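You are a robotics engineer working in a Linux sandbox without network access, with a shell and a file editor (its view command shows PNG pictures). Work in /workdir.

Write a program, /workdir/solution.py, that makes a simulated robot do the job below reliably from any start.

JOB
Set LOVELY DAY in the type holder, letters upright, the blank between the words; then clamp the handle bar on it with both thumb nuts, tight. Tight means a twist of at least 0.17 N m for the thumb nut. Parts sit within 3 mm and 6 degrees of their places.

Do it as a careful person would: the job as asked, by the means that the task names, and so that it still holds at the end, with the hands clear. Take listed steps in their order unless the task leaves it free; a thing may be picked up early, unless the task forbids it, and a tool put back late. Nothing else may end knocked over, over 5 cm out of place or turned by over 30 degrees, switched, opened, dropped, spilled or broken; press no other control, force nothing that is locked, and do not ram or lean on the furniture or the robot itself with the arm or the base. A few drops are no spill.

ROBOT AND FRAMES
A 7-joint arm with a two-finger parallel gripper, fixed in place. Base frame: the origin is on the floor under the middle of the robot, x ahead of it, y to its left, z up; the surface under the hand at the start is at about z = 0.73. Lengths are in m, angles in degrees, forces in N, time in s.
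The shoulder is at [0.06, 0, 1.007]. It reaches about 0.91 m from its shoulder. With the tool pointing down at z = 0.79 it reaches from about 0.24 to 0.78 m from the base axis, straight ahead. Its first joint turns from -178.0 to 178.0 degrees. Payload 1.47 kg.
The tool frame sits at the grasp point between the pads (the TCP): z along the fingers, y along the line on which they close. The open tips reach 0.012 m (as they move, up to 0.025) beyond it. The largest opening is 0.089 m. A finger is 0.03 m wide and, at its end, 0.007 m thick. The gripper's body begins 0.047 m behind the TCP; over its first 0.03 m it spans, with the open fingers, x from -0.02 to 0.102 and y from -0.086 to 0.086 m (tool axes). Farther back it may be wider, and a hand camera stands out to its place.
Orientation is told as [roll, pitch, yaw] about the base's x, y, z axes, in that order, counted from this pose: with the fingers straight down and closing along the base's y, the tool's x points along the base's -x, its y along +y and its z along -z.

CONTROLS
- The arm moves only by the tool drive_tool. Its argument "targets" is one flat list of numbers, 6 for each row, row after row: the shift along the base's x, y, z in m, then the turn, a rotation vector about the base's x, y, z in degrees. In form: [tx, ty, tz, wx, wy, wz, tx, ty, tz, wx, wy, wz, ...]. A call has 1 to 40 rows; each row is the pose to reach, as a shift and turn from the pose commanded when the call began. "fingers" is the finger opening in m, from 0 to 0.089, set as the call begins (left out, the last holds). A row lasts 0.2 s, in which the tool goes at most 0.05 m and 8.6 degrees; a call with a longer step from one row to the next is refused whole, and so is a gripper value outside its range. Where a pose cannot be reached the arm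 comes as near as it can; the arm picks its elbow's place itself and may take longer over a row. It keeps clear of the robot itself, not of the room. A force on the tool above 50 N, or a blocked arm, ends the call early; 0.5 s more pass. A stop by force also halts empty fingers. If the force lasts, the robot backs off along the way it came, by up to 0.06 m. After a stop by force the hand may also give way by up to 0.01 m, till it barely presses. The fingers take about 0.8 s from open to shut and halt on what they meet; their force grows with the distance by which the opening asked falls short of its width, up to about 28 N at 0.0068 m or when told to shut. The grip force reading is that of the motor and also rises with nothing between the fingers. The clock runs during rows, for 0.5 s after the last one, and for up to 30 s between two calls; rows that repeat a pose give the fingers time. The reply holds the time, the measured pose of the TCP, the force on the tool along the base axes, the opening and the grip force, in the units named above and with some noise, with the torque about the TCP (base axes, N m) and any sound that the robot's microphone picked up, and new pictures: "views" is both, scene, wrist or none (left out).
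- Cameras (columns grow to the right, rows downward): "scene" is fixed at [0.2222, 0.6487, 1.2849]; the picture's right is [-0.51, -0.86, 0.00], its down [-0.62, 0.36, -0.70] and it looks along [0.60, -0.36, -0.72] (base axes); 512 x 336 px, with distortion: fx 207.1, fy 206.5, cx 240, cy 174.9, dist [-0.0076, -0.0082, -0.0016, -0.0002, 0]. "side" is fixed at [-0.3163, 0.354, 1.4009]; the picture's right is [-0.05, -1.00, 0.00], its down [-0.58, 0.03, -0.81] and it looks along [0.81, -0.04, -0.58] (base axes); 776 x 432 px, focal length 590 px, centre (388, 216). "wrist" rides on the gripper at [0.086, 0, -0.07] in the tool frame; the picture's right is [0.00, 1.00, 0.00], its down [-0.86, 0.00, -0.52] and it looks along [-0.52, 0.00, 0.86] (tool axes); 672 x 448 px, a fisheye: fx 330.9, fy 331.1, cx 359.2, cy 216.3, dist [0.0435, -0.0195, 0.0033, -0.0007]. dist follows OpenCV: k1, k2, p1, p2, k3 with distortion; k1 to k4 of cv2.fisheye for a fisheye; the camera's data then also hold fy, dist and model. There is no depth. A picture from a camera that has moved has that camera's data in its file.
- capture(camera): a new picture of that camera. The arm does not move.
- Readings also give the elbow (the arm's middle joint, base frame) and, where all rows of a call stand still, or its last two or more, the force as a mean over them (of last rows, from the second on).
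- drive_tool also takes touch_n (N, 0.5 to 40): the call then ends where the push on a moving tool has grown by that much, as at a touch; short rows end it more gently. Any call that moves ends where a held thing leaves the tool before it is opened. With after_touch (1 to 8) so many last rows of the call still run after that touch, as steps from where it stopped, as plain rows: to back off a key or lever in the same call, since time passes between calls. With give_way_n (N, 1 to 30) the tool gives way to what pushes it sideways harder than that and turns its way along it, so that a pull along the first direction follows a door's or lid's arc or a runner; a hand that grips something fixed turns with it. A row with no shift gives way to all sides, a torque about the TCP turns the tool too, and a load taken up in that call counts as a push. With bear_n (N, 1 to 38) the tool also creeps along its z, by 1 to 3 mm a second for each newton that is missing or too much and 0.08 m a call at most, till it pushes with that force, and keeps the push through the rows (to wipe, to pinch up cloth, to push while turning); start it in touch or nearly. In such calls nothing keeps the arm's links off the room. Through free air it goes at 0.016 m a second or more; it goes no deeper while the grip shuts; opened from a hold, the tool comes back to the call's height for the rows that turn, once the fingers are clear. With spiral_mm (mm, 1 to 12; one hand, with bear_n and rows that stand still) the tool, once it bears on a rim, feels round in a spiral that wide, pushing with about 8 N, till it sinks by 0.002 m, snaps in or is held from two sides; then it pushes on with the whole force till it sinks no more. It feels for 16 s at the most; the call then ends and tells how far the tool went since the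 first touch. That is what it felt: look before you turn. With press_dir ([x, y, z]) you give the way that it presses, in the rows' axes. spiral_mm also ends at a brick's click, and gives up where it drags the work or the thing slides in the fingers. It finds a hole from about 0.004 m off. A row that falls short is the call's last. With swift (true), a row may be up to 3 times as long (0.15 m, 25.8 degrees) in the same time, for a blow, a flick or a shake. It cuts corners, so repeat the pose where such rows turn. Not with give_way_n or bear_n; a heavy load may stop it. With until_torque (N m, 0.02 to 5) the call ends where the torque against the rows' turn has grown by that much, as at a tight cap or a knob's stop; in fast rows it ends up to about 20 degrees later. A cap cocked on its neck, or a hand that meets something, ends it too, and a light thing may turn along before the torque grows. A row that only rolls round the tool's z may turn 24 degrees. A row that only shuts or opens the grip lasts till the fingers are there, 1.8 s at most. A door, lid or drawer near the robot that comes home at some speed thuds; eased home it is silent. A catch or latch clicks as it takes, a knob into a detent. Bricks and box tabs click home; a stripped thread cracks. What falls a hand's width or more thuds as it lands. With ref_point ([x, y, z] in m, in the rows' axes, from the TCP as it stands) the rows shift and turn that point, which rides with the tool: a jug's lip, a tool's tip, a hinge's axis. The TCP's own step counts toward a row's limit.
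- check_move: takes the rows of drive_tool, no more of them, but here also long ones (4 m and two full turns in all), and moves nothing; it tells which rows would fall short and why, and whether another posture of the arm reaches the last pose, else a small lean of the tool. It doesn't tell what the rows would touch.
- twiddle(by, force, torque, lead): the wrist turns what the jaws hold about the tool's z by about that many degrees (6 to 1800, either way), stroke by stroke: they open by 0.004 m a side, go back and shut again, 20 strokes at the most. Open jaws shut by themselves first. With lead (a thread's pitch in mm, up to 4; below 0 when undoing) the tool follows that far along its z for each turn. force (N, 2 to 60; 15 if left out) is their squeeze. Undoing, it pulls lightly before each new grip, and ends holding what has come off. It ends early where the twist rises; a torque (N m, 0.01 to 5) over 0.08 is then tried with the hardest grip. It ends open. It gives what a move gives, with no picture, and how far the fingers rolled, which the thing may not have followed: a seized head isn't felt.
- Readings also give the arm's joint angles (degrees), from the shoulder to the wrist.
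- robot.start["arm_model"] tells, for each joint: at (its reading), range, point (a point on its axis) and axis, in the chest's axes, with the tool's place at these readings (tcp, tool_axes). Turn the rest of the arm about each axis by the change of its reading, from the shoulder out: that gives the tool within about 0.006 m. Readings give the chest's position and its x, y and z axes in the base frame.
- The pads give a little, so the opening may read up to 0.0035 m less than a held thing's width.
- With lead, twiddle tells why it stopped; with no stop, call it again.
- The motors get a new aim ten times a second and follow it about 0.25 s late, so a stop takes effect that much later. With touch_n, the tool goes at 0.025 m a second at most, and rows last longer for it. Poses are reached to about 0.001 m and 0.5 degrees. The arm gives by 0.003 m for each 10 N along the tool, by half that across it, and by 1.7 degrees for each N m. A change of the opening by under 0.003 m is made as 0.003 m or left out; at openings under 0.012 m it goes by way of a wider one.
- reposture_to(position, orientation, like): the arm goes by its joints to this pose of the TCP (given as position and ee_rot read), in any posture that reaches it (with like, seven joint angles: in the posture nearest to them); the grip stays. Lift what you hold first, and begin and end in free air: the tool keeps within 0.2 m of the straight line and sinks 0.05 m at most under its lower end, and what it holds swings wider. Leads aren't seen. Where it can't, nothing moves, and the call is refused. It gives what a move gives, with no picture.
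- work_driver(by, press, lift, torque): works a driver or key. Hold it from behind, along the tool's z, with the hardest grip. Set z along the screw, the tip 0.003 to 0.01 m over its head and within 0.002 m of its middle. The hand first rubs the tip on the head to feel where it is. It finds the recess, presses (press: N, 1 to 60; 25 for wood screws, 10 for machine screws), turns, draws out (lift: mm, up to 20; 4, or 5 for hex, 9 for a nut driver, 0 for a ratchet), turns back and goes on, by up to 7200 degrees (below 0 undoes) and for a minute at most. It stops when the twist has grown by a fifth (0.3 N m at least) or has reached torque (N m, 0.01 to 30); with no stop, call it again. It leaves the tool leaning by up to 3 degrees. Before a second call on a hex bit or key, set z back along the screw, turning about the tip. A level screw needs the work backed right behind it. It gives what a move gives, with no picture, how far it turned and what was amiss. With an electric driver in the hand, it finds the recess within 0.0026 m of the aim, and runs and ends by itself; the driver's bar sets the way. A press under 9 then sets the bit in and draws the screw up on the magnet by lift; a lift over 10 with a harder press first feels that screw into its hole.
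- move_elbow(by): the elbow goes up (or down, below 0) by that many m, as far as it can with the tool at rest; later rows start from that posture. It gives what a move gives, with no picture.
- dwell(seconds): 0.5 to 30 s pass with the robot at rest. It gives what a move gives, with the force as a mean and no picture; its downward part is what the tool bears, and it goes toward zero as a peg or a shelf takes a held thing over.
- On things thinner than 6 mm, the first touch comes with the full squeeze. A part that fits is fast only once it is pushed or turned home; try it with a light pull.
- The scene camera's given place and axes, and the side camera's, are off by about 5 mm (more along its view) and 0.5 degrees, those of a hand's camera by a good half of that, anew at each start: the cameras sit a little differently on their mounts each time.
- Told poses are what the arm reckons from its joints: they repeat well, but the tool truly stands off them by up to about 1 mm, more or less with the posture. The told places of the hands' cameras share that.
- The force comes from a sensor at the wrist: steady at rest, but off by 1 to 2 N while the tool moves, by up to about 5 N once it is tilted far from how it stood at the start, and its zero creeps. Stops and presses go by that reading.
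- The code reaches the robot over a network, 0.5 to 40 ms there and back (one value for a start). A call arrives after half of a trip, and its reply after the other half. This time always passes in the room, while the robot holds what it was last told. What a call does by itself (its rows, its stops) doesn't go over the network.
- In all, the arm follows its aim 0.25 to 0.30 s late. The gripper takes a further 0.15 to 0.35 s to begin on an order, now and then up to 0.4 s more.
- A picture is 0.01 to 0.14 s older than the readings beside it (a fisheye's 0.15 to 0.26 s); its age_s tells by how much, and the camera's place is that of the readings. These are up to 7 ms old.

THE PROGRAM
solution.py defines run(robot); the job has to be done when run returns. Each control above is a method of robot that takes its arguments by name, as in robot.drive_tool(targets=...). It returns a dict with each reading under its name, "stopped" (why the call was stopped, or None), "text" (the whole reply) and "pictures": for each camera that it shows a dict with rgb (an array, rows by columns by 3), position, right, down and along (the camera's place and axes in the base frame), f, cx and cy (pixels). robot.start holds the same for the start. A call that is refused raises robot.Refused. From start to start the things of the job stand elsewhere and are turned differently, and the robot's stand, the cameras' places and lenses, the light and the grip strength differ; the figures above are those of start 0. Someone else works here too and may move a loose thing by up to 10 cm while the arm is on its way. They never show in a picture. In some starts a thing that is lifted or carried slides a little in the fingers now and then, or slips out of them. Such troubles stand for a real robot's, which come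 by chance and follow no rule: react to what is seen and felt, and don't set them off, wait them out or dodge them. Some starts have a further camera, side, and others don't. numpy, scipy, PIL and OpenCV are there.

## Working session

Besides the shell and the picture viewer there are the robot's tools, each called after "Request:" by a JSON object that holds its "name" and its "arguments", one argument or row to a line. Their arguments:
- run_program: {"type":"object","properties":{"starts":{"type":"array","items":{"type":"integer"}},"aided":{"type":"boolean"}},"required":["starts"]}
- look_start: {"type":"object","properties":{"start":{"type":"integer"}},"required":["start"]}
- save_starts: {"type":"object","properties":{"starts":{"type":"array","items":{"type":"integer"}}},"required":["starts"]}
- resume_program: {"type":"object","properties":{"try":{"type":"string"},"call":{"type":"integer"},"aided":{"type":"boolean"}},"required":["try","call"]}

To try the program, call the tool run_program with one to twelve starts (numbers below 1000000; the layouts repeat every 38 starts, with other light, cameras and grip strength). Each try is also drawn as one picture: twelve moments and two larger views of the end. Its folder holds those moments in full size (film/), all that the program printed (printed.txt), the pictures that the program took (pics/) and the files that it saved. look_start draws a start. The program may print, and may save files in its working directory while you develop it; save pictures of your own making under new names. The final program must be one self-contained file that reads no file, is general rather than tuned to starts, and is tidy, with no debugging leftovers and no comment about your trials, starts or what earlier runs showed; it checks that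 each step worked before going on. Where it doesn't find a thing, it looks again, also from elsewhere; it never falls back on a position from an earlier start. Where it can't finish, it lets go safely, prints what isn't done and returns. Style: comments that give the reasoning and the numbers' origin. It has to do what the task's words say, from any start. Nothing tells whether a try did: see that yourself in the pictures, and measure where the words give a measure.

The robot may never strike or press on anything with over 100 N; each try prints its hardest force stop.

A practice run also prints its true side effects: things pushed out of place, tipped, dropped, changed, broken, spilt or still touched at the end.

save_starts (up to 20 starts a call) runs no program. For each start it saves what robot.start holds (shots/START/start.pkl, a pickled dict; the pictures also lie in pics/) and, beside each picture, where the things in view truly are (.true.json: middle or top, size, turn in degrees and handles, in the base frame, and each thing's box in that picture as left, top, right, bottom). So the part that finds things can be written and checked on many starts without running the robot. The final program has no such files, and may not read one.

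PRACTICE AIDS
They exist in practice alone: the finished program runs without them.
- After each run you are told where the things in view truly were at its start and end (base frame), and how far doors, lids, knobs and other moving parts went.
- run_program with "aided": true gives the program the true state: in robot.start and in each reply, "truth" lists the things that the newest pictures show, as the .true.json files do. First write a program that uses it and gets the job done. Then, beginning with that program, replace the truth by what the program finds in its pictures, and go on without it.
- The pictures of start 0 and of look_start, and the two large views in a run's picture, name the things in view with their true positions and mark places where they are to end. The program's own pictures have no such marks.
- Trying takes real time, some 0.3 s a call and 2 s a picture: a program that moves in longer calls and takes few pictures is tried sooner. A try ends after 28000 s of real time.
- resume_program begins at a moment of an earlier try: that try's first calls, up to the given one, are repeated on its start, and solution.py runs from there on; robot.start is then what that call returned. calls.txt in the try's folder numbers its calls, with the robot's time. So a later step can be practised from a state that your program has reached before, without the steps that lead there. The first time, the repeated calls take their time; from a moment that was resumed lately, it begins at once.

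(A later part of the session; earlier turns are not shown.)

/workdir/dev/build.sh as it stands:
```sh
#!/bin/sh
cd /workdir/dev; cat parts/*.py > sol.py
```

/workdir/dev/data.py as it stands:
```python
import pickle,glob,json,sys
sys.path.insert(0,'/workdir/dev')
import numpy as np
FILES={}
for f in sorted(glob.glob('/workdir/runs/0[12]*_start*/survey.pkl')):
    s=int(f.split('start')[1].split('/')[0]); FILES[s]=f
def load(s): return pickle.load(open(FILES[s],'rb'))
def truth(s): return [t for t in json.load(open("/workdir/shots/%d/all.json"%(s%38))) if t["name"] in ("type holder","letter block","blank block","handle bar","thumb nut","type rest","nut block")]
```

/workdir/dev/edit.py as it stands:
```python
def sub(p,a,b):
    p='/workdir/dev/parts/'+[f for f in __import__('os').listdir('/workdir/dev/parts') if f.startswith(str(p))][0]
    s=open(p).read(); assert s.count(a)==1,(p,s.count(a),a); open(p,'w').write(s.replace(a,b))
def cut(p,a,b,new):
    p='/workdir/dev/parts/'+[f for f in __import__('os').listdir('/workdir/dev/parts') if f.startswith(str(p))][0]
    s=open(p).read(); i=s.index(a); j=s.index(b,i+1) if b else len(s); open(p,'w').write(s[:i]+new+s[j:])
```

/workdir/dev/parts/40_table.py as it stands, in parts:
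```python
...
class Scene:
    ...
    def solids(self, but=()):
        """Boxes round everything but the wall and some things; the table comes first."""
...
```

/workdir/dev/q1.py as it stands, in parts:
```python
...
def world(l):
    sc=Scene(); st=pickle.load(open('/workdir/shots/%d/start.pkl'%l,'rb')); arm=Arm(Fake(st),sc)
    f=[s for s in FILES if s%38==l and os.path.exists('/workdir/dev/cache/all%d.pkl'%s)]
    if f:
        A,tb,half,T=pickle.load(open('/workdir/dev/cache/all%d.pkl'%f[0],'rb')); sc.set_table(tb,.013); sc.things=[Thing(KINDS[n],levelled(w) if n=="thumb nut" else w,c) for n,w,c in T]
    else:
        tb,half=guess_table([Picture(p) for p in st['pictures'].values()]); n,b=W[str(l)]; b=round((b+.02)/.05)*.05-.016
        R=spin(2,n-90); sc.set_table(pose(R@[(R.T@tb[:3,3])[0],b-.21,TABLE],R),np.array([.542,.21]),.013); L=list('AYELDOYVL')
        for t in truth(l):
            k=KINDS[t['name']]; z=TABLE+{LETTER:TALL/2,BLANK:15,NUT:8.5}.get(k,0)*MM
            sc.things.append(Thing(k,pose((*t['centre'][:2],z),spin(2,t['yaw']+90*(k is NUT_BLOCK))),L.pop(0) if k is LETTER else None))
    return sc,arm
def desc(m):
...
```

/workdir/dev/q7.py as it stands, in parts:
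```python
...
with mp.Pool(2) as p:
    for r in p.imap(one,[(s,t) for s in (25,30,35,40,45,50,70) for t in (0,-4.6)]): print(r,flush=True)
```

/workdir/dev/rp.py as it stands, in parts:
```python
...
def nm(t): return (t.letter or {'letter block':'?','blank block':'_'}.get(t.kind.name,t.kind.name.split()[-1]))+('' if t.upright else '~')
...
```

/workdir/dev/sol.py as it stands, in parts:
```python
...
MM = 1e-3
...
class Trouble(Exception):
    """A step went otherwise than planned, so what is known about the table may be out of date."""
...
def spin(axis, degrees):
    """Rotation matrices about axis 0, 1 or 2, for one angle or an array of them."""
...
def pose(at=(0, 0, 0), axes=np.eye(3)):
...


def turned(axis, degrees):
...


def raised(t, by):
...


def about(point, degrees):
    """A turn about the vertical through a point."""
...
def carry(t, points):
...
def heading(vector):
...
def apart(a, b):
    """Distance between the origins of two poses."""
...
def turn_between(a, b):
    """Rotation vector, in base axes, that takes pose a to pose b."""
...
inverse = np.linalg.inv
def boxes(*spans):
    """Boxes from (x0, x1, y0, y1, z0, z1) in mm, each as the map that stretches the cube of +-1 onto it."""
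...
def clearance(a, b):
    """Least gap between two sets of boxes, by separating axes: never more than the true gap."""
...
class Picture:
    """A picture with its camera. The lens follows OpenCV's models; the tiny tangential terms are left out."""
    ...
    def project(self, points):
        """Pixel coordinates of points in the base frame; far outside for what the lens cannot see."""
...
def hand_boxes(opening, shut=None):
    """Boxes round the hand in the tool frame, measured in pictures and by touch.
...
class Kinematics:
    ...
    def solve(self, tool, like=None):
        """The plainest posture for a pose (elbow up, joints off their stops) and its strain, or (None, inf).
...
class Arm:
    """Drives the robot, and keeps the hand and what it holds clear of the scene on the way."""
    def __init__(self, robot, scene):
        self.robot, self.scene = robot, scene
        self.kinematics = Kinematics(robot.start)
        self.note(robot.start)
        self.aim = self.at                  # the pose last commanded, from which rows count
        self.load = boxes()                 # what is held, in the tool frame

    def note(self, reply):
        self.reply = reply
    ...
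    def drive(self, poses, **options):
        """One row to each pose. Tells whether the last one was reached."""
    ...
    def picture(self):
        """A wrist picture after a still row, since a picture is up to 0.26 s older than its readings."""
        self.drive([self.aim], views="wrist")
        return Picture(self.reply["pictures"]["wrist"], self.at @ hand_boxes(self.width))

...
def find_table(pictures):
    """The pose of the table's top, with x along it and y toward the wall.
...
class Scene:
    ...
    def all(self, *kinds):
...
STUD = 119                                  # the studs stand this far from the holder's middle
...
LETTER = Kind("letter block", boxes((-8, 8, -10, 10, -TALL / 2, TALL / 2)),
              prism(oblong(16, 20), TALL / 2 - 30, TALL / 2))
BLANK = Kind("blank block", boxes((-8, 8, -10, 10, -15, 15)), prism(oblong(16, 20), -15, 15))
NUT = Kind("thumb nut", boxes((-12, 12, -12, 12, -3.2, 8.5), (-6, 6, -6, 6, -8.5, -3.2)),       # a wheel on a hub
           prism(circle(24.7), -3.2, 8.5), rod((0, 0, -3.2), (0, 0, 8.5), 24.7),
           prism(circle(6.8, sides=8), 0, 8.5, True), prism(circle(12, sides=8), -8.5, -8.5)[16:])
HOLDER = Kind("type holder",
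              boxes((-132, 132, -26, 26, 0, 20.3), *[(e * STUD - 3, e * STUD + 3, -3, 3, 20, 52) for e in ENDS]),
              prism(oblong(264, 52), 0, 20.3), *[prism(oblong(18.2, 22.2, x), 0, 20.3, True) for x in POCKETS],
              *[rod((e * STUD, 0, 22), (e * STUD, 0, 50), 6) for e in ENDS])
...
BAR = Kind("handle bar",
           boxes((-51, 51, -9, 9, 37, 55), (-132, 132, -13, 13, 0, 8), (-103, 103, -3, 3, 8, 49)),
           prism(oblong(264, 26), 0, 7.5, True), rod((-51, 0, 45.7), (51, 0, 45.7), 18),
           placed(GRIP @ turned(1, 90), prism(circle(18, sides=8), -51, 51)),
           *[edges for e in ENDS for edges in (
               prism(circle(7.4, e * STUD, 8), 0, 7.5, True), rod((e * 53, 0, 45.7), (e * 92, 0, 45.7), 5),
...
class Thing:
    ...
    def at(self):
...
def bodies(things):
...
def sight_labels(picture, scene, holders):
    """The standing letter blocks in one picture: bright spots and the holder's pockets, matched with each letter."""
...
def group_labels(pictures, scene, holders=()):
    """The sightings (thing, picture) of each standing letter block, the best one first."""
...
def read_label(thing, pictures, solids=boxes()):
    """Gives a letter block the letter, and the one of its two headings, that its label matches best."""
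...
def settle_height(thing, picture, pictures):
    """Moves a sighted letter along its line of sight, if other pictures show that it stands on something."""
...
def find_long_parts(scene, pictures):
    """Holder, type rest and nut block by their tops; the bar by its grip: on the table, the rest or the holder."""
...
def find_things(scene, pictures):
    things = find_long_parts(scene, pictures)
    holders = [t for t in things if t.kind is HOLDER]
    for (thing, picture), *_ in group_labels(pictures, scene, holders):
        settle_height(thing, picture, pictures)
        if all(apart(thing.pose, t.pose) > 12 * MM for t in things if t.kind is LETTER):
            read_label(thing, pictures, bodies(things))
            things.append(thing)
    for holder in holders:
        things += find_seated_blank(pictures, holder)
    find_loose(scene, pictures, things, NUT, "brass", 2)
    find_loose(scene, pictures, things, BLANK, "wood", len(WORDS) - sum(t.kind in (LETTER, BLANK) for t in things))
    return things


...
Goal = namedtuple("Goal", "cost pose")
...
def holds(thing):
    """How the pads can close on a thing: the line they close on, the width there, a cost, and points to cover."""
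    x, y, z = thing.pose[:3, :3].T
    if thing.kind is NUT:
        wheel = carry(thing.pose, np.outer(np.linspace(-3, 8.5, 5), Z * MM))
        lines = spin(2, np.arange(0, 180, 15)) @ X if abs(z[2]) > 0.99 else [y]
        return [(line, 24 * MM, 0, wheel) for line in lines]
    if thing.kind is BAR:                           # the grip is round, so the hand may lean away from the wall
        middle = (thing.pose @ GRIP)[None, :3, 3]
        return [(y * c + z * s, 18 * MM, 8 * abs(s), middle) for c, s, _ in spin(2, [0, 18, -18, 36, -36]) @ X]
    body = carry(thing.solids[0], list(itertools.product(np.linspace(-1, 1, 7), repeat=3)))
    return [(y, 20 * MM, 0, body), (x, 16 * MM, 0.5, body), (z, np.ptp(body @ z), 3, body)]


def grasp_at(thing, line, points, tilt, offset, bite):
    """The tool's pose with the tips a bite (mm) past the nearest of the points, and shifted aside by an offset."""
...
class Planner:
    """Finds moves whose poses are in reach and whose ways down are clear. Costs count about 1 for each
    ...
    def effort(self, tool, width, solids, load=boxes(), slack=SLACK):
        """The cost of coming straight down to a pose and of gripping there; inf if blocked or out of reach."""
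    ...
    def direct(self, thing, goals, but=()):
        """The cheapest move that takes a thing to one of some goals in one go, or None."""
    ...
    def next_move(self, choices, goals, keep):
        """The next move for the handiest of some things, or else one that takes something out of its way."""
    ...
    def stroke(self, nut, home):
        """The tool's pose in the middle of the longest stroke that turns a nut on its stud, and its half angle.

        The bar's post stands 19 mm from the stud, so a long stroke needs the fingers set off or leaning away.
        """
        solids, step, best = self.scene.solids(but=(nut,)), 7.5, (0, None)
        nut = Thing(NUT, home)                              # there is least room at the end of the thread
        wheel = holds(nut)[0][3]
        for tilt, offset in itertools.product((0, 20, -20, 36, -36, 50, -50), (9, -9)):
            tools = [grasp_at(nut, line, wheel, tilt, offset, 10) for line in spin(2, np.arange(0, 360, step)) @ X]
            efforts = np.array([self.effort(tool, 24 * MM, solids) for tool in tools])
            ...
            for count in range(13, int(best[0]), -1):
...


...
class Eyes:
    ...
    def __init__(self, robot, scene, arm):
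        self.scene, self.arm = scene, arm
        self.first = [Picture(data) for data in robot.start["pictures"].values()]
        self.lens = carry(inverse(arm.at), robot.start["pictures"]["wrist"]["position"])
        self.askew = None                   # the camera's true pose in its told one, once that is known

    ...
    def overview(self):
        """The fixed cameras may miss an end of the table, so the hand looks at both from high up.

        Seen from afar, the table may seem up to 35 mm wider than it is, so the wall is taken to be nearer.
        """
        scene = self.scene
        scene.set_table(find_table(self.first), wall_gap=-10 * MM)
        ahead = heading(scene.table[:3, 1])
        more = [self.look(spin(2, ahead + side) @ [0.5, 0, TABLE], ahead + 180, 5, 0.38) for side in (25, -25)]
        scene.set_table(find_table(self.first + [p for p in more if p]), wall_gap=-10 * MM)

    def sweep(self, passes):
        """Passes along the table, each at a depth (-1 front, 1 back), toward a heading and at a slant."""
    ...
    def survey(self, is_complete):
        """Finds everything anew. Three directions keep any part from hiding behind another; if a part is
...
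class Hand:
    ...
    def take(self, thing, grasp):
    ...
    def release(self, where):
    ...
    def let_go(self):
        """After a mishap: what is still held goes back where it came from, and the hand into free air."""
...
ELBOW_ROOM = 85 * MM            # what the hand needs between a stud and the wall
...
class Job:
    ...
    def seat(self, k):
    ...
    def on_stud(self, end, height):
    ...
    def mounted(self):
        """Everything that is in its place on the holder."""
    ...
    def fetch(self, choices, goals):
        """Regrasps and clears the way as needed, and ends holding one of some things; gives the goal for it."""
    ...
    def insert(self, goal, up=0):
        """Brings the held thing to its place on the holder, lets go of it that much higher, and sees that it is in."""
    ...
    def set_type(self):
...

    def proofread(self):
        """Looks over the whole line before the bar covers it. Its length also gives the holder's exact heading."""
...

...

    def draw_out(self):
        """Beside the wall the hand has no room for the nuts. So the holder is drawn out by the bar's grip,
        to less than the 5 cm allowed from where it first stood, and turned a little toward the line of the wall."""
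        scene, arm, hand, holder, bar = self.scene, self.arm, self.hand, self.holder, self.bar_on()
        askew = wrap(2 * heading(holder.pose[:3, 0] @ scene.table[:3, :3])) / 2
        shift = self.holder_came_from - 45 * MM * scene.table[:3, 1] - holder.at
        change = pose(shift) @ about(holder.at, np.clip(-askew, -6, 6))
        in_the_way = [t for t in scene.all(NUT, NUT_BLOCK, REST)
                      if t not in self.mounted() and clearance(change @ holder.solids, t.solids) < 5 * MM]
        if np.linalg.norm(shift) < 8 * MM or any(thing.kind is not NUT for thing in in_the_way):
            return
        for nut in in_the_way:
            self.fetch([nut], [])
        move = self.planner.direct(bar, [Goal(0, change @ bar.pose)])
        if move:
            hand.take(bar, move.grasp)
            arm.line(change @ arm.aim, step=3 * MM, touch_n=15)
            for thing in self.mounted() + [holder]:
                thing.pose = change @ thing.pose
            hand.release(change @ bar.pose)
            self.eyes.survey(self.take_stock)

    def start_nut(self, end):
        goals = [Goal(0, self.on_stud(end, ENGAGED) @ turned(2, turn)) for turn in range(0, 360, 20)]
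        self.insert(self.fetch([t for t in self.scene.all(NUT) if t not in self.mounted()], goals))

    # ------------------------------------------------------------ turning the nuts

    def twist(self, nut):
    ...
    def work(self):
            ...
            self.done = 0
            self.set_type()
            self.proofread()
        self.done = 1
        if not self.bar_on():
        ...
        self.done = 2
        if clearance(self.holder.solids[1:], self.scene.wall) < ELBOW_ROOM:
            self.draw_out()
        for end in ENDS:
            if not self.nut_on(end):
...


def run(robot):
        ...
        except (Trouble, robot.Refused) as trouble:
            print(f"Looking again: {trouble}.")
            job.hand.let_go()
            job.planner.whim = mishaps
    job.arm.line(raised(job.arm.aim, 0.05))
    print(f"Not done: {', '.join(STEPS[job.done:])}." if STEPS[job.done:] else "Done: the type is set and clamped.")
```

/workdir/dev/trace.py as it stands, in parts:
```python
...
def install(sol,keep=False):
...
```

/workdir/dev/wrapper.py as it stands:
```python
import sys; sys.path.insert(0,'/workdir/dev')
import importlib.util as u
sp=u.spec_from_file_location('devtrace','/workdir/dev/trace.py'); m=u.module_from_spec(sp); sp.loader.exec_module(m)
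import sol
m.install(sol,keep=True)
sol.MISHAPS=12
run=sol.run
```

```bash
cd /workdir/dev; export OMP_NUM_THREADS=1 OPENBLAS_NUM_THREADS=1; cat > t7.py <<'E'
from rp import *
import sol
for n in (24,26):
    sc,P=survey('046_start177/survey%03d.pkl'%n)
    print(n,[(inverse(P[0].told)@P[0].eye)[:3,3]*1e3])
    holders=[t for t in find_long_parts(sc,P) if t.kind is HOLDER]
    for i,p in enumerate(P):
        print(i,(p.eye[:3,3]*1e3).round(),'%.1f'%np.median(p.ink),[(t.letter,round(float(m),2),*(t.at[:2]*1e3).round().astype(int).tolist()) for m,t,_ in sight_labels(p,sc,holders)])
    W=Image.new('RGB',(336*5,224*3))
    for i,p in enumerate(P): W.paste(Image.fromarray(np.uint8(p.rgb)).resize((336,224)),(336*(i%5),224*(i//5)))
    W.save('/tmp/a%d.png'%n)
E
python3 t7.py
```

```text
24 [array([0.83, 1.15, 2.69])]
0 [783. 203. 998.] 61.0 []
1 [645. 340. 998.] 59.0 []
2 [508. 477. 998.] 61.0 [('V', 0.97, 399, 346), ('O', 0.97, 398, 366), ('L', 0.97, 398, 386), ('V', 0.97, 399, 346), ('O', 0.97, 398, 366), ('L', 0.97, 398, 386)]
3 [371. 614. 998.] 68.5 [('L', 0.96, 399, 386), ('L', 0.96, 399, 386)]
4 [234. 752. 998.] 68.5 []
5 [ 16. 663. 983.] 59.5 [('D', 0.94, 130, 470), ('Y', 0.99, 28, 613)]
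6 [153. 525. 982.] 56.5 [('D', 0.98, 130, 470), ('A', 0.95, 257, 358)]
7 [290. 389. 983.] 62.0 [('L', 0.97, 402, 307), ('E', 0.97, 401, 327), ('V', 0.98, 401, 348), ('O', 0.98, 400, 367), ('L', 0.98, 400, 387), ('L', 0.97, 402, 307), ('E', 0.97, 401, 327), ('V', 0.98, 401, 348), ('O', 0.97, 400, 367), ('L', 0.98, 400, 387)]
8 [427. 252. 982.] 57.0 []
9 [565. 113. 982.] 54.0 []
10 [779.  75. 983.] 71.0 []
11 [642. 211. 983.] 64.5 []
12 [505. 348. 983.] 59.5 [('L', 0.99, 401, 307), ('E', 0.97, 400, 327), ('V', 0.98, 400, 348), ('O', 0.97, 399, 367), ('L', 0.98, 398, 387), ('L', 0.99, 401, 307), ('E', 0.97, 400, 327), ('V', 0.98, 400, 348), ('O', 0.97, 399, 367), ('L', 0.98, 398, 387)]
13 [368. 485. 983.] 66.5 [('D', 0.96, 130, 470), ('A', 0.97, 256, 358), ('Y', 0.83, 247, 462)]
14 [230. 622. 982.] 72.0 [('Y', 0.97, 27, 612)]
26 [array([0.83, 1.15, 2.69])]
0 [783. 203. 998.] 65.5 []
1 [646. 340. 998.] 63.5 []
2 [508. 477. 998.] 66.0 [('V', 0.97, 399, 347), ('O', 0.96, 399, 366), ('L', 0.97, 398, 386), ('V', 0.97, 399, 347), ('O', 0.96, 399, 366), ('L', 0.97, 398, 386)]
3 [371. 614. 998.] 60.0 [('L', 0.96, 399, 386), ('L', 0.96, 399, 386)]
4 [234. 752. 998.] 67.5 []
5 [ 16. 663. 983.] 61.0 [('D', 0.94, 130, 470), ('Y', 0.98, 28, 613)]
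6 [153. 525. 983.] 63.0 [('D', 0.98, 130, 470), ('A', 0.94, 257, 358)]
7 [290. 389. 983.] 52.5 [('L', 0.97, 402, 306), ('E', 0.96, 401, 327), ('V', 0.97, 401, 347), ('O', 0.98, 400, 367), ('L', 0.98, 400, 387), ('L', 0.97, 402, 306), ('E', 0.96, 402, 327), ('V', 0.97, 401, 347), ('O', 0.98, 400, 367), ('L', 0.98, 400, 387)]
8 [428. 251. 983.] 55.5 []
9 [565. 113. 983.] 53.5 []
10 [778.  73. 983.] 70.5 []
11 [642. 211. 982.] 63.0 []
12 [504. 349. 982.] 62.0 [('L', 0.98, 400, 308), ('E', 0.97, 399, 328), ('V', 0.97, 398, 349), ('O', 0.97, 398, 368), ('L', 0.97, 397, 389), ('L', 0.98, 400, 308), ('E', 0.97, 399, 328), ('V', 0.97, 398, 349), ('O', 0.97, 398, 368), ('L', 0.97, 397, 389)]
13 [368. 486. 983.] 61.0 [('D', 0.95, 130, 470), ('A', 0.97, 256, 358), ('Y', 0.83, 247, 462)]
14 [230. 622. 983.] 73.0 [('Y', 0.97, 28, 612)]
```

View /tmp/a26.png

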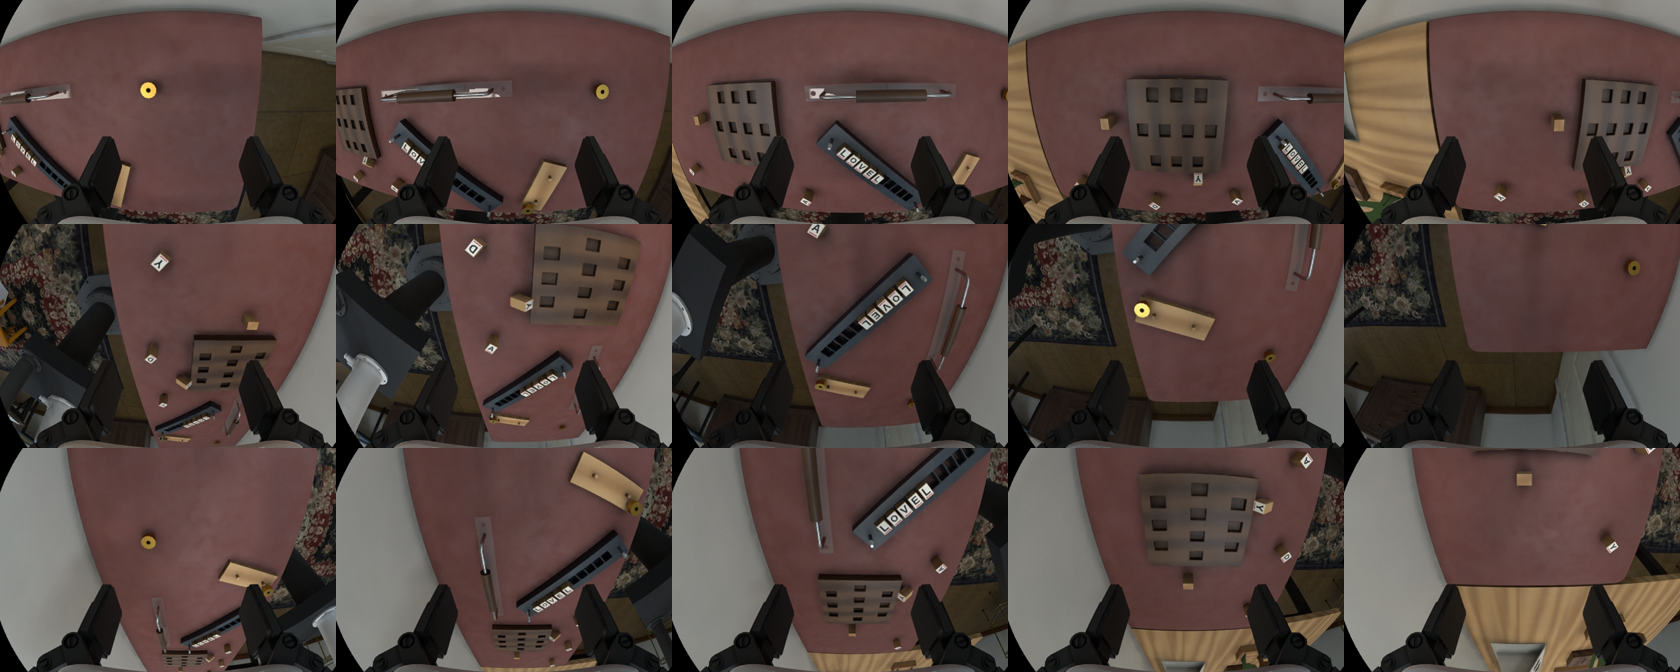

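```bash
cd /workdir; cat > /tmp/e.py <<'E'
import sys; sys.path.insert(0,'/workdir/dev')
from edit import *
sub(70,'''        """The fixed cameras may miss an end of the table, so the hand looks at both from high up.

        Seen from afar, the table may seem up to 35 mm wider than it is, so the wall is taken to be nearer.
        """''','''        """The first pictures may miss the ends of the table, so the hand looks at both from high up.

        From afar, the table's back edge is found only to 15 mm, so the wall is taken to stand right on it.
        """''')
sub(70,'find_table(self.first), wall_gap=-10 * MM)','find_table(self.first), wall_gap=0)')
sub(70,'if p]), wall_gap=-10 * MM)','if p]), wall_gap=0)')
sub(70,'''        self.first = [Picture(data) for data in robot.start["pictures"].values()]
''','''        self.first = [Picture(data, arm.at @ hand_boxes(arm.width)) for data in robot.start["pictures"].values()]
''')
E
python3 /tmp/e.py; sh dev/build.sh; cat > solution.py <<'E'
import sys; sys.path.insert(0,'/workdir/dev')
from sol import *
import sol
np.set_printoptions(precision=2,suppress=True,linewidth=200)
def run(robot):
    job=Job(robot); arm=job.arm
    job.eyes.overview()
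    orig=sol.Arm.picture
    def pic(self):
        a0=self.at; ps=[]
        for k in range(3):
            p=orig(self); ps.append((p,self.reply['pictures']['wrist']['age_s'],self.reply['clock']))
        out='rep->1 %s %s'%((ps[0][0].hand[0,:3,3]-(a0@hand_boxes(self.width))[0,:3,3])*1e3,turn_between(a0,self.at))
        for (a,age,t),(b,_,_) in zip(ps,ps[1:]):
            s,_=cv2.phaseCorrelate(a.ink[20:230,150:550].astype(np.float64),b.ink[20:230,150:550].astype(np.float64),cv2.createHanningWindow((400,210),cv2.CV_64F))
            pt=carry(a.eye,(0,-.06,.27))
            out+=' | age %.2f seen %s told %s'%(age,np.array(s),b.project(pt)-a.project(pt))
        print(out); return p
    sol.Arm.picture=pic
    job.eyes.sweep([(0.6, -90, 0), (-0.45, 0, 20), (0.15, 180, 20)])
E
```

```text
(no output)
```

Request:
{"name": "run_program", "arguments": {
  "starts": [177]
}}

```text
start 177: the program ran to its end; ended at 92 s after 75 calls; force stops 0; side effects: none; picture: runs/047_start177/film.png
truly, at the start (base frame, m): type holder middle [0.403, 0.298, 0.756], turned 92.0 degrees; letter block middle [0.257, 0.359, 0.747], turned 9.0 degrees; letter block middle [0.215, 0.454, 0.747], turned 138.0 degrees; letter block middle [0.544, 0.502, 0.747], turned -110.0 degrees; blank block middle [0.206, 0.648, 0.745], turned -45.0 degrees; letter block middle [0.132, 0.54, 0.747], turned -13.0 degrees; letter block middle [0.13, 0.471, 0.747], turned -179.0 degrees; letter block middle [0.426, 0.545, 0.747], turned 128.0 degrees; letter block middle [0.244, 0.409, 0.74], turned -39.0 degrees; letter block middle [0.397, 0.521, 0.747], turned -59.0 degrees; letter block middle [0.312, 0.698, 0.747], turned 31.0 degrees; handle bar middle [0.517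, 0.408, 0.757], turned -43.0 degrees; thumb nut middle [0.719, 0.21, 0.738], turned -173.0 degrees; thumb nut middle [0.458, 0.118, 0.75], turned 104.0 degrees; nut block middle [0.513, 0.132, 0.741], turned -64.0 degrees
truly, at the end (base frame, m): type holder middle [0.403, 0.298, 0.756], turned 92.0 degrees; letter block middle [0.257, 0.359, 0.747], turned 9.0 degrees; letter block middle [0.215, 0.454, 0.747], turned 138.0 degrees; letter block middle [0.544, 0.502, 0.747], turned -110.0 degrees; blank block middle [0.206, 0.648, 0.745], turned -45.0 degrees; letter block middle [0.132, 0.54, 0.747], turned -13.0 degrees; letter block middle [0.13, 0.471, 0.747], turned -179.0 degrees; letter block middle [0.426, 0.545, 0.747], turned 128.0 degrees; letter block middle [0.244, 0.409, 0.74], turned -39.0 degrees; letter block middle [0.397, 0.521, 0.747], turned -59.0 degrees; letter block middle [0.312, 0.698, 0.747], turned 31.0 degrees; handle bar middle [0.517, 0.408, 0.757], turned -43.0 degrees; thumb nut middle [0.719, 0.21, 0.738], turned -173.0 degrees; thumb nut middle [0.458, 0.118, 0.75], turned 104.0 degrees; type rest middle [0.281, 0.552, 0.739], turned -46.0 degrees; tall trunk card middle [-0.23, 0.784, 0.843], turned -45.0 degrees
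rep->1 [-0.18 -0.02  0.49] [ 0.   -0.14 -0.13] | age 0.25 seen [ 0.06 -0.19] told [0. 0.] | age 0.24 seen [ 0.01 -0.01] told [-0.    0.01]
rep->1 [-0.47  1.32 -0.47] [0.07 0.21 0.15] | age 0.24 seen [-0.15  0.05] told [-0.11  0.15] | age 0.26 seen [-0.02 -0.01] told [-0.09 -0.13]
rep->1 [-0.95  0.56  1.1 ] [0. 0. 0.] | age 0.25 seen [ 0.64 -0.28] told [-0.21 -0.  ] | age 0.25 seen [-0.01 -0.01] told [0.   0.02]
rep->1 [ 0.45 -0.26  0.1 ] [ 0.  -0.  -0.1] | age 0.24 seen [-0.06  0.26] told [ 0.05 -0.07] | age 0.25 seen [-0.05  0.03] told [-0.1  0.1]
rep->1 [-0.2   0.23 -0.08] [0.07 0.07 0.03] | age 0.25 seen [-0.26  0.06] told [-0.18  0.  ] | age 0.25 seen [ 0.   -0.02] told [-0.03 -0.01]
rep->1 [ 0.34  0.12 -0.38] [-0.07  0.07 -0.11] | age 0.24 seen [-0.01 -0.  ] told [-0.01  0.  ] | age 0.25 seen [-0.02  0.01] told [ 0.   -0.05]
rep->1 [-0.18 -0.06 -0.08] [-0.21 -0.07 -0.01] | age 0.24 seen [-0.18  0.37] told [-0.05  0.11] | age 0.25 seen [ 0.04 -0.05] told [-0.    0.01]
rep->1 [ 0.41 -1.58  0.08] [0. 0. 0.] | age 0.23 seen [ 0.18 -0.55] told [0.07 0.21] | age 0.26 seen [0.   0.01] told [0. 0.]
rep->1 [ 0.12 -0.02 -0.2 ] [-0.07 -0.07  0.  ] | age 0.26 seen [0.23 0.15] told [-0.09  0.04] | age 0.25 seen [0.   0.01] told [0. 0.]
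rep->1 [ 1.  -1.3  0.2] [0. 0. 0.] | age 0.25 seen [ 0.18 -0.09] told [0.   0.12] | age 0.23 seen [-0.05 -0.02] told [-0.09 -0.09]
rep->1 [ 0.12 -0.02  0.  ] [ 0.  -0.   0.2] | age 0.23 seen [0.04 0.04] told [-0.01 -0.01] | age 0.23 seen [-0.03  0.02] told [0.   0.03]
rep->1 [ 0.  -0.1 -0.1] [0. 0. 0.] | age 0.25 seen [0.02 0.03] told [0.03 0.01] | age 0.25 seen [ 0.02 -0.  ] told [0.   0.01]
rep->1 [-0.24  0.24  0.  ] [ 0.14  0.14 -0.  ] | age 0.23 seen [-0.07 -0.93] told [0.05 0.11] | age 0.24 seen [0.02 0.02] told [0.06 0.09]
rep->1 [-0.8  0.2  0. ] [ 0.   0.  -0.1] | age 0.26 seen [-0.33 -0.46] told [0.14 0.16] | age 0.25 seen [0.   0.03] told [-0.01  0.01]
rep->1 [-1.   0.  -0.1] [0. 0. 0.] | age 0.25 seen [-0.52 -1.11] told [0.08 0.14] | age 0.26 seen [ 0.   -0.03] told [ 0.02 -0.01]
```

```bash
cd /workdir/dev; export OMP_NUM_THREADS=1 OPENBLAS_NUM_THREADS=1; cp wrapper.py ../solution.py; sed -n 1,30p q1.py; sed -i 's/tb,half=guess_table(\[Picture(p) for p in st\[.pictures.\].values()\])/tb=find_table([Picture(p) for p in st["pictures"].values()])/; s/,np.array(\[.542,.21\]),.013/,.013/' q1.py; cat > q5.py <<'E'
from q1 import *
for l in range(38):
    sc,arm=world(l); h=sc.all(HOLDER)[0]
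    c=[clearance(h.solids[k:k+1],sc.wall)*1e3 for k in (1,2)]
    if min(c)<125: print(l,np.round(c))
E
python3 q5.py; sed -i 's/for s in (25,30,35,40,45,50,70) for t in (0,-4.6)/for s in (25,30,35,40,45) for t in (-4.6,)/' q7.py; timeout 500 python3 q7.py
```

```text
import sys,time,os; sys.path.insert(0,'/workdir/dev')
from data import *; from sol import *
import multiprocessing as mp
np.set_printoptions(precision=1,suppress=True,linewidth=200)
KINDS={k.name:k for k in (LETTER,BLANK,NUT,HOLDER,BAR,REST,NUT_BLOCK)}
W=json.load(open('/workdir/dev/walls.json'))
class Fake:
    def __init__(s,st): s.start=st
def world(l):
    sc=Scene(); st=pickle.load(open('/workdir/shots/%d/start.pkl'%l,'rb')); arm=Arm(Fake(st),sc)
    f=[s for s in FILES if s%38==l and os.path.exists('/workdir/dev/cache/all%d.pkl'%s)]
    if f:
        A,tb,half,T=pickle.load(open('/workdir/dev/cache/all%d.pkl'%f[0],'rb')); sc.set_table(tb,.013); sc.things=[Thing(KINDS[n],levelled(w) if n=="thumb nut" else w,c) for n,w,c in T]
    else:
        tb,half=guess_table([Picture(p) for p in st['pictures'].values()]); n,b=W[str(l)]; b=round((b+.02)/.05)*.05-.016
        R=spin(2,n-90); sc.set_table(pose(R@[(R.T@tb[:3,3])[0],b-.21,TABLE],R),np.array([.542,.21]),.013); L=list('AYELDOYVL')
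        for t in truth(l):
            k=KINDS[t['name']]; z=TABLE+{LETTER:TALL/2,BLANK:15,NUT:8.5}.get(k,0)*MM
            sc.things.append(Thing(k,pose((*t['centre'][:2],z),spin(2,t['yaw']+90*(k is NUT_BLOCK))),L.pop(0) if k is LETTER else None))
    return sc,arm
def desc(m):
    t0=m.thing.pose@inverse(m.grasp.grip); t1=m.goal@inverse(m.grasp.grip); f=lambda t:np.degrees(np.arccos(np.clip(-t[2,2],-1,1)))
    return '%.0f/%.0f'%(f(t0),f(t1))
def simulate(sc,arm):
    pl=Planner(sc,arm); h=sc.all(HOLDER)[0]; out=''; keep=[]
    if h.pose[:3,1]@h.at<0: h.pose=h.pose@turned(2,180)
    def go(choices,goals,tag):
        nonlocal out
        for k in range(5):
            m=pl.next_move(choices,goals,keep); fin=any(m.goal is g.pose for g in goals)
0 [56. 37.]
25 -4.6 | none | none
30 -4.6 | none | none
35 -4.6 | none | none
40 -4.6 | none | none
45 -4.6 | wall 94 tilt 0 half 30 | wall 94 tilt 0 half 30
```

```bash
cd /workdir/dev; export OMP_NUM_THREADS=1 OPENBLAS_NUM_THREADS=1; cat > q8.py <<'E'
from q1 import *
sc,arm=world(0); h=sc.all(HOLDER)[0]
if h.pose[:3,1]@h.at<0: h.pose=h.pose@turned(2,180)
shift=float(sys.argv[1]); h.pose=pose(-shift*MM*sc.table[:3,1])@about(h.at,-4.6)@h.pose
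sc.things=[h,Thing(BAR,raised(h.pose,MOUNTED*MM))]
pl=Planner(sc,arm)
for e in (1,):
  nut=Thing(NUT,h.pose@pose((e*STUD*MM,0,51.3*MM))); wheel=holds(nut)[0][3]; solids=sc.solids()
  print('wall',clearance(pose(nut.at)@boxes((0,.01,0,.01,0,.01)),sc.wall)*1e3)
  for tilt in (0,12,-12,20,-20,36,-36,50,-50):
    for off in (9,-9):
        out=''
        for line in h.pose[:3,:3]@spin(2,np.arange(0,360,7.5))@X:
            tool=grasp_at(nut,line,wheel,tilt,off,10); hand=tool@hand_boxes(.032,.024)
            w=clearance(hand,sc.wall); g=clearance(np.concatenate([raised(hand,k*MM) for k in (0,15,35)]),solids); q,s=arm.kinematics.solve(tool)
            ef=pl.effort(tool,.024,solids)
            out+='p' if g<1.2*MM else 'w' if w<5*MM else 'k' if q is None else 'j' if abs(q[6])>158 else 'a' if ef==np.inf else str(int(min(9,ef)))
        print('%4d %3d'%(tilt,off),out)
E
python3 q8.py 35; python3 q8.py 0
```

```text
wall 84.39039858594899
   0   9 ppppppppppww11wpppppppppppppppwwwww11wwwwwwppppp
   0  -9 ppppppwwwww11wwwwwwpppppppppppppppww11wppppppppp
  12   9 pppppppppp111wwppppppppppppppppppwww1111pppppppp
  12  -9 pppppp1000011wwwwwwppppppppppppppppw21pppppppppp
 -12   9 pppppppppppw21pppppppppppppppp0000011wwwwwwppppp
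 -12  -9 pppppppppwww1111pppppppppppppppppp111wwppppppppp
  20   9 pppppppppp111wwppppppppppppppppppwww1111pppppppp
  20  -9 ppppppp0011p2pwwwwpppppppppppppppppppppppppppppp
 -20   9 ppppppppppppppppppppppppppppppp0011p2pwwwwpppppp
 -20  -9 pppppppppwww1111pppppppppppppppppp111wwppppppppp
  36   9 pppppppppp11kwwppppppppppppppppppppppppppppppppp
  36  -9 pppppppppppppppppppppppppppppppppppppppppppppppp
 -36   9 pppppppppppppppppppppppppppppppppppppppppppppppp
 -36  -9 pppppppppppppppppppppppppppppppppp11kwwppppppppp
  50   9 pppppppppp1kkwwppppppppppppppppppppppppppppppppp
  50  -9 pppppppppppppppppppppppppppppppppppppppppppppppp
 -50   9 pppppppppppppppppppppppppppppppppppppppppppppppp
 -50  -9 pppppppppppppppppppppppppppppppppp1kkwwppppppppp
wall 49.390398586299014
   0   9 ppppppppppwwwwwpppppppppppppppwwwwwwwwwwwwwppppp
   0  -9 ppppppwwwwwwwwwwwwwpppppppppppppppwwwwwppppppppp
  12   9 ppppppppppwwwwwppppppppppppppppppwwwwwwwpppppppp
  12  -9 ppppppwwwwwwwwwwwwwppppppppppppppppwwwpppppppppp
 -12   9 pppppppppppwwwppppppppppppppppwwwwwwwwwwwwwppppp
 -12  -9 pppppppppwwwwwwwppppppppppppppppppwwwwwppppppppp
  20   9 ppppppppppwwwwwppppppppppppppppppwwwwwwwpppppppp
  20  -9 pppppppwwwwpwpwwwwpppppppppppppppppppppppppppppp
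 -20   9 pppppppppppppppppppppppppppppppwwwwpwpwwwwpppppp
 -20  -9 pppppppppwwwwwwwppppppppppppppppppwwwwwppppppppp
  36   9 ppppppppppwwwwwppppppppppppppppppppppppppppppppp
  36  -9 pppppppppppppppppppppppppppppppppppppppppppppppp
 -36   9 pppppppppppppppppppppppppppppppppppppppppppppppp
 -36  -9 ppppppppppppppppppppppppppppppppppwwwwwppppppppp
  50   9 ppppppppppwwwwwppppppppppppppppppppppppppppppppp
  50  -9 pppppppppppppppppppppppppppppppppppppppppppppppp
 -50   9 pppppppppppppppppppppppppppppppppppppppppppppppp
 -50  -9 ppppppppppppppppppppppppppppppppppwwwwwppppppppp
```

```bash
cd /workdir/dev; export OMP_NUM_THREADS=1 OPENBLAS_NUM_THREADS=1; cat > /tmp/e.py <<'E'
import sys; sys.path.insert(0,'/workdir/dev')
from edit import *
sub(30,'''        """A wrist picture after a still row, since a picture is up to 0.26 s older than its readings."""
        self.drive([self.aim], views="wrist")''','''        """A wrist picture after some still rows: the arm settles late, and a picture is older than its readings."""
        self.drive([self.aim] * 4, views="wrist")''')
sub(65,'''    body = carry(thing.solids[0]''','''    if thing.kind is HOLDER:                        # by the top of one stud, over the type
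        return [(x, 6 * MM, 0, carry(thing.pose, np.linspace((STUD, 0, 38), (STUD, 0, 52), 8) * MM))]
    body = carry(thing.solids[0]''')
sub(65,'itertools.product((0, 20, -20, 36, -36, 50, -50), (9, -9))','itertools.product((0, 12, -12, 20, -20, 36, -36, 50, -50), (9, -9))')
cut(80,'    def draw_out(self):','    def start_nut','')
sub(80,'''    def proofread(self):''','''    def draw_out(self):
        """Beside the wall the hand has no room for the nuts, so the holder is drawn out, by less than the 5 cm
        that a thing may move. It goes end by end, by its studs: drawn as a whole, it would tip."""
        scene, hand, back = self.scene, self.hand, self.scene.table[:3, 1]
        for _ in range(6):
            holder = self.holder
            nearer_end = Thing(HOLDER, holder.pose @ turned(2, 180 * (holder.pose[:3, 0] @ back < 0)))
            lacking = ELBOW_ROOM - clearance(nearer_end.solids[1:], scene.wall)
            # Drawn by one end, a bar's middle follows a third of the way across it, and all the way along it.
            follows = (1 + 2 * nearer_end.pose[:3, 0] @ back) / 3
            way = min(lacking + 7 * MM, (46 * MM - np.linalg.norm(holder.at - self.holder_came_from)) / follows)
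            if lacking < 0 or way < 5 * MM:
                return
            shift = pose(-way * back)
            in_the_way = [t for t in scene.all(NUT, BAR) if clearance(shift @ holder.solids, t.solids) < 15 * MM]
            if in_the_way:
                self.fetch(in_the_way[:1], [])
                continue
            move = self.planner.direct(nearer_end, [Goal(0, shift @ nearer_end.pose)], [holder, *self.mounted()])
            if not move:
                return
            holder.pose = nearer_end.pose
            hand.take(holder, move.grasp)
            self.arm.line(shift @ self.arm.aim, step=3 * MM, touch_n=15)
            hand.release(shift @ holder.pose)
            self.eyes.survey(self.take_stock)

    def proofread(self):''')
sub(80,'''            self.set_type()
            self.proofread()''','''            self.set_type()
            self.draw_out()
            self.proofread()''')
sub(80,'''        if clearance(self.holder.solids[1:], self.scene.wall) < ELBOW_ROOM:
            self.draw_out()
''','')
sub(60,'''    for (thing, picture), *_ in group_labels(pictures, scene, holders):
        settle_height(thing, picture, pictures)
        if all(apart(thing.pose, t.pose) > 12 * MM for t in things if t.kind is LETTER):
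            read_label(thing, pictures, bodies(things))
            things.append(thing)
''','''    for (thing, picture), *more in group_labels(pictures, scene, holders):
        witnessed = any(t.letter == thing.letter and p is not picture for t, p in more) and thing.letter
        settle_height(thing, picture, pictures)
        if all(apart(thing.pose, t.pose) > 12 * MM for t in things if t.kind is LETTER):
            read_label(thing, pictures, bodies(things))
            thing.letter = thing.letter or witnessed
            if thing.letter:                # in one picture alone, a leaning block may pass for a standing one
                things.append(thing)
''')
E
python3 /tmp/e.py; sh build.sh; cat > t8.py <<'E'
from rp import *
import multiprocessing as mp
def one(f):
    sc,P=survey(f); t0=time.time(); T=find_things(sc,P)
    return f+' %.0fs '%(time.time()-t0)+' '.join(nm(t)+(str((t.at*1e3).round().astype(int))+'%.0f'%np.degrees(np.arccos(t.pose[2,2])) if t.kind in(LETTER,BLANK) and not (t.letter and t.upright) else '') for t in T)
with mp.Pool(2) as p:
    for r in p.imap(one,sys.argv[1:]): print(r,flush=True)
E
python3 t8.py 046_start177/survey0{01,22,23,24,26,38,40,42,52,92,94,99}.pkl
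```

```text
046_start177/survey001.pkl 35s holder rest block bar L L O Y D V E A nut nut ?~[243 409 740]89 _[205 647 745]0
046_start177/survey022.pkl 35s holder rest block bar Y L L D O V A E nut nut ?~[235 453 747]48 _[205 647 745]0
046_start177/survey023.pkl 29s holder rest block bar L Y L D O V A E nut nut _[205 647 745]0 ?~[236 453 748]48
046_start177/survey024.pkl 29s holder rest block bar Y L L D V O A E nut nut _[205 647 745]0 ?~[235 453 747]48
046_start177/survey026.pkl 28s holder rest block bar Y L L D O A V E nut nut _[205 647 745]0 ?~[235 453 747]48
046_start177/survey038.pkl 28s holder rest block bar L Y L V D O A E nut nut _[205 647 745]0 ?~[235 454 748]49
046_start177/survey040.pkl 29s holder rest block bar L L Y V D O A E nut nut _[206 647 745]0 ?~[235 453 748]49
046_start177/survey042.pkl 29s holder rest block bar L Y L V D O A E nut nut _[205 647 745]0 ?~[235 454 748]48
046_start177/survey052.pkl 28s holder rest block bar L Y D Y L V O A E nut nut _[205 647 744]0
046_start177/survey092.pkl 29s holder rest block bar L L Y O D A V E Y nut nut
046_start177/survey094.pkl 26s holder rest block bar L L Y D A O V E Y nut nut
046_start177/survey099.pkl 29s holder rest block bar L D O Y L A V E Y nut nut _~[294 628 741]62
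```

```bash
cd /workdir/dev; export OMP_NUM_THREADS=1 OPENBLAS_NUM_THREADS=1; cat > q9.py <<'E'
from q1 import *
class A: pass
sc,arm=world(0); h=sc.all(HOLDER)[0]
J=Job.__new__(Job); J.scene,J.arm,J.planner=sc,arm,Planner(sc,arm); J.done=0; J.holder_came_from=h.at.copy()
sc.things=[t for t in sc.things if t.kind not in (LETTER,BLANK)]
if h.pose[:3,1]@h.at<0: h.pose=h.pose@turned(2,180)
sc.things+=[Thing(BLANK if c==' ' else LETTER,J.seat(k),None if c==' ' else c) for k,c in enumerate(WORDS)]
J.hand=A(); J.eyes=A(); G={}
def take(t,g): print('take',t.kind.name,'tilt %.0f'%np.degrees(np.arccos(-(t.pose@inverse(g.grip))[2,2])),'cost',g.cost); G.update(t=t,p=t.pose.copy())
def park(goal): print('park',carry(inverse(sc.table),goal[:3,3])*1e3); G['t'].pose=goal
def release(w):
    d=w[:3,3]-h.at; piv=carry(h.pose,(-.06,0,0)); s=carry(h.pose,(.119,0,0))
    ch=about(piv,heading(s+d-piv)-heading(s-piv))
    for t in sc.all(HOLDER,LETTER,BLANK): t.pose=ch@t.pose
    print('drag %.0f'%(np.linalg.norm(d)*1e3),[round(clearance(h.solids[k:k+1],sc.wall)*1e3) for k in (1,2)],np.linalg.norm(h.at-J.holder_came_from)*1e3)
J.hand.take,J.hand.park,J.hand.release,J.hand.rise=take,park,release,lambda:0
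arm.line=lambda *a,**k:0; J.eyes.survey=lambda f:print(f(),len(J.mounted()))
t0=time.time(); J.draw_out(); print(time.time()-t0)
m=J.planner.next_move(sc.all(BAR),[Goal(0, raised(h.pose, MOUNTED * MM) @ turned(2, turn)) for turn in (0, 180)],J.mounted()); print(desc(m)); m.thing.pose=m.goal
for e in ENDS:
    goals=[Goal(0, J.on_stud(e, ENGAGED) @ turned(2, turn)) for turn in range(0, 360, 20)]
    m=J.planner.next_move([t for t in sc.all(NUT) if t not in J.mounted()],goals,J.mounted()); m.thing.pose=m.goal
    t,half=J.planner.stroke(m.thing,J.on_stud(e,HOME)); print(desc(m),np.degrees(np.arccos(-t[2,2]-1e-9)),half)
E
python3 q9.py
```

```text
take handle bar tilt 0 cost 0.0
park [ 58. -90.   0.]
take type holder tilt 12 cost 0.6599999999999999
drag 55 [37, 91] 18.303585206318136
True 10
take type holder tilt 12 cost 0.6599999999999999
drag 55 [73, 93] 36.73733310648131
True 10
take type holder tilt 12 cost 0.36
drag 19 [87, 92] 43.08357731120774
True 10
0.5782754421234131
0/0
0/0 12.000000275847059 22.5
0/0 0.0025636260865848893 30.0
```

```bash
cd /workdir/dev; export OMP_NUM_THREADS=1 OPENBLAS_NUM_THREADS=1; cat > /tmp/e.py <<'E'
import sys,re; sys.path.insert(0,'/workdir/dev')
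from edit import *
p='/workdir/dev/parts/50_parts.py'; s=open(p).read(); s=re.sub(r'\bline\(','edge(',s); open(p,'w').write(s)
sub(30,'''        self.load = boxes()                 # what is held, in the tool frame
''','''        self.load = boxes()                 # what is held, in the tool frame
        self.knocks = 0                     # how often something stood in a way that was thought to be free
''')
sub(30,'''                self.aim = self.at
                raise Trouble((self.reply["stopped"] or "the arm was held up on its way").split(";")[0])
''','''                why = (self.reply["stopped"] or "the arm was held up on its way").split(";")[0]
                self.aim, self.knocks = self.at, self.knocks + ("held thing" not in why)
                raise Trouble(why)
''')
sub(80,'''            print(f"Looking again: {trouble}.")
            job.hand.let_go()
            job.planner.whim = mishaps
''','''            print(f"Mishap: {trouble}.")
            job.hand.let_go()
            job.planner.whim = mishaps
            if job.arm.knocks > 1:          # the room is not as it seems, so going on would not be safe
                break
''')
E
python3 /tmp/e.py; sh build.sh; cat > mkdev.sh <<'E'
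#!/bin/sh
cd /workdir/dev; sh build.sh
{ cat sol.py; grep -v "sys.path.insert" trace.py; cat <<'X'
import sys,pickle,time,os
class _G:
    def __getattr__(s,k): return globals()[k]
    def __setattr__(s,k,v): globals()[k]=v
install(_G(),keep=True)
X
} > ../solution.py
E
sh mkdev.sh; cd /tmp && python3 -c "
import sys; sys.path.insert(0,'/workdir'); import solution; print(solution.run)"; python3 -m pyflakes /workdir/dev/sol.py 2>&1 | head; awk 'length>120{print FILENAME": "FNR": "length}' /workdir/dev/parts/*.py; df -h /workdir | tail -1
```

```text
<function run at 0x7fd693fad940>
python3.13: No module named pyflakes
/workdir/dev/parts/30_arm.py: 15: 124
/workdir/dev/parts/60_survey.py: 152: 121
/workdir/dev/parts/65_plan.py: 83: 122
/workdir/dev/parts/65_plan.py: 116: 122
/workdir/dev/parts/70_job.py: 100: 125
/workdir/dev/parts/80_job.py: 30: 123
/dev/vda        252G   11G   71G  14% /
```

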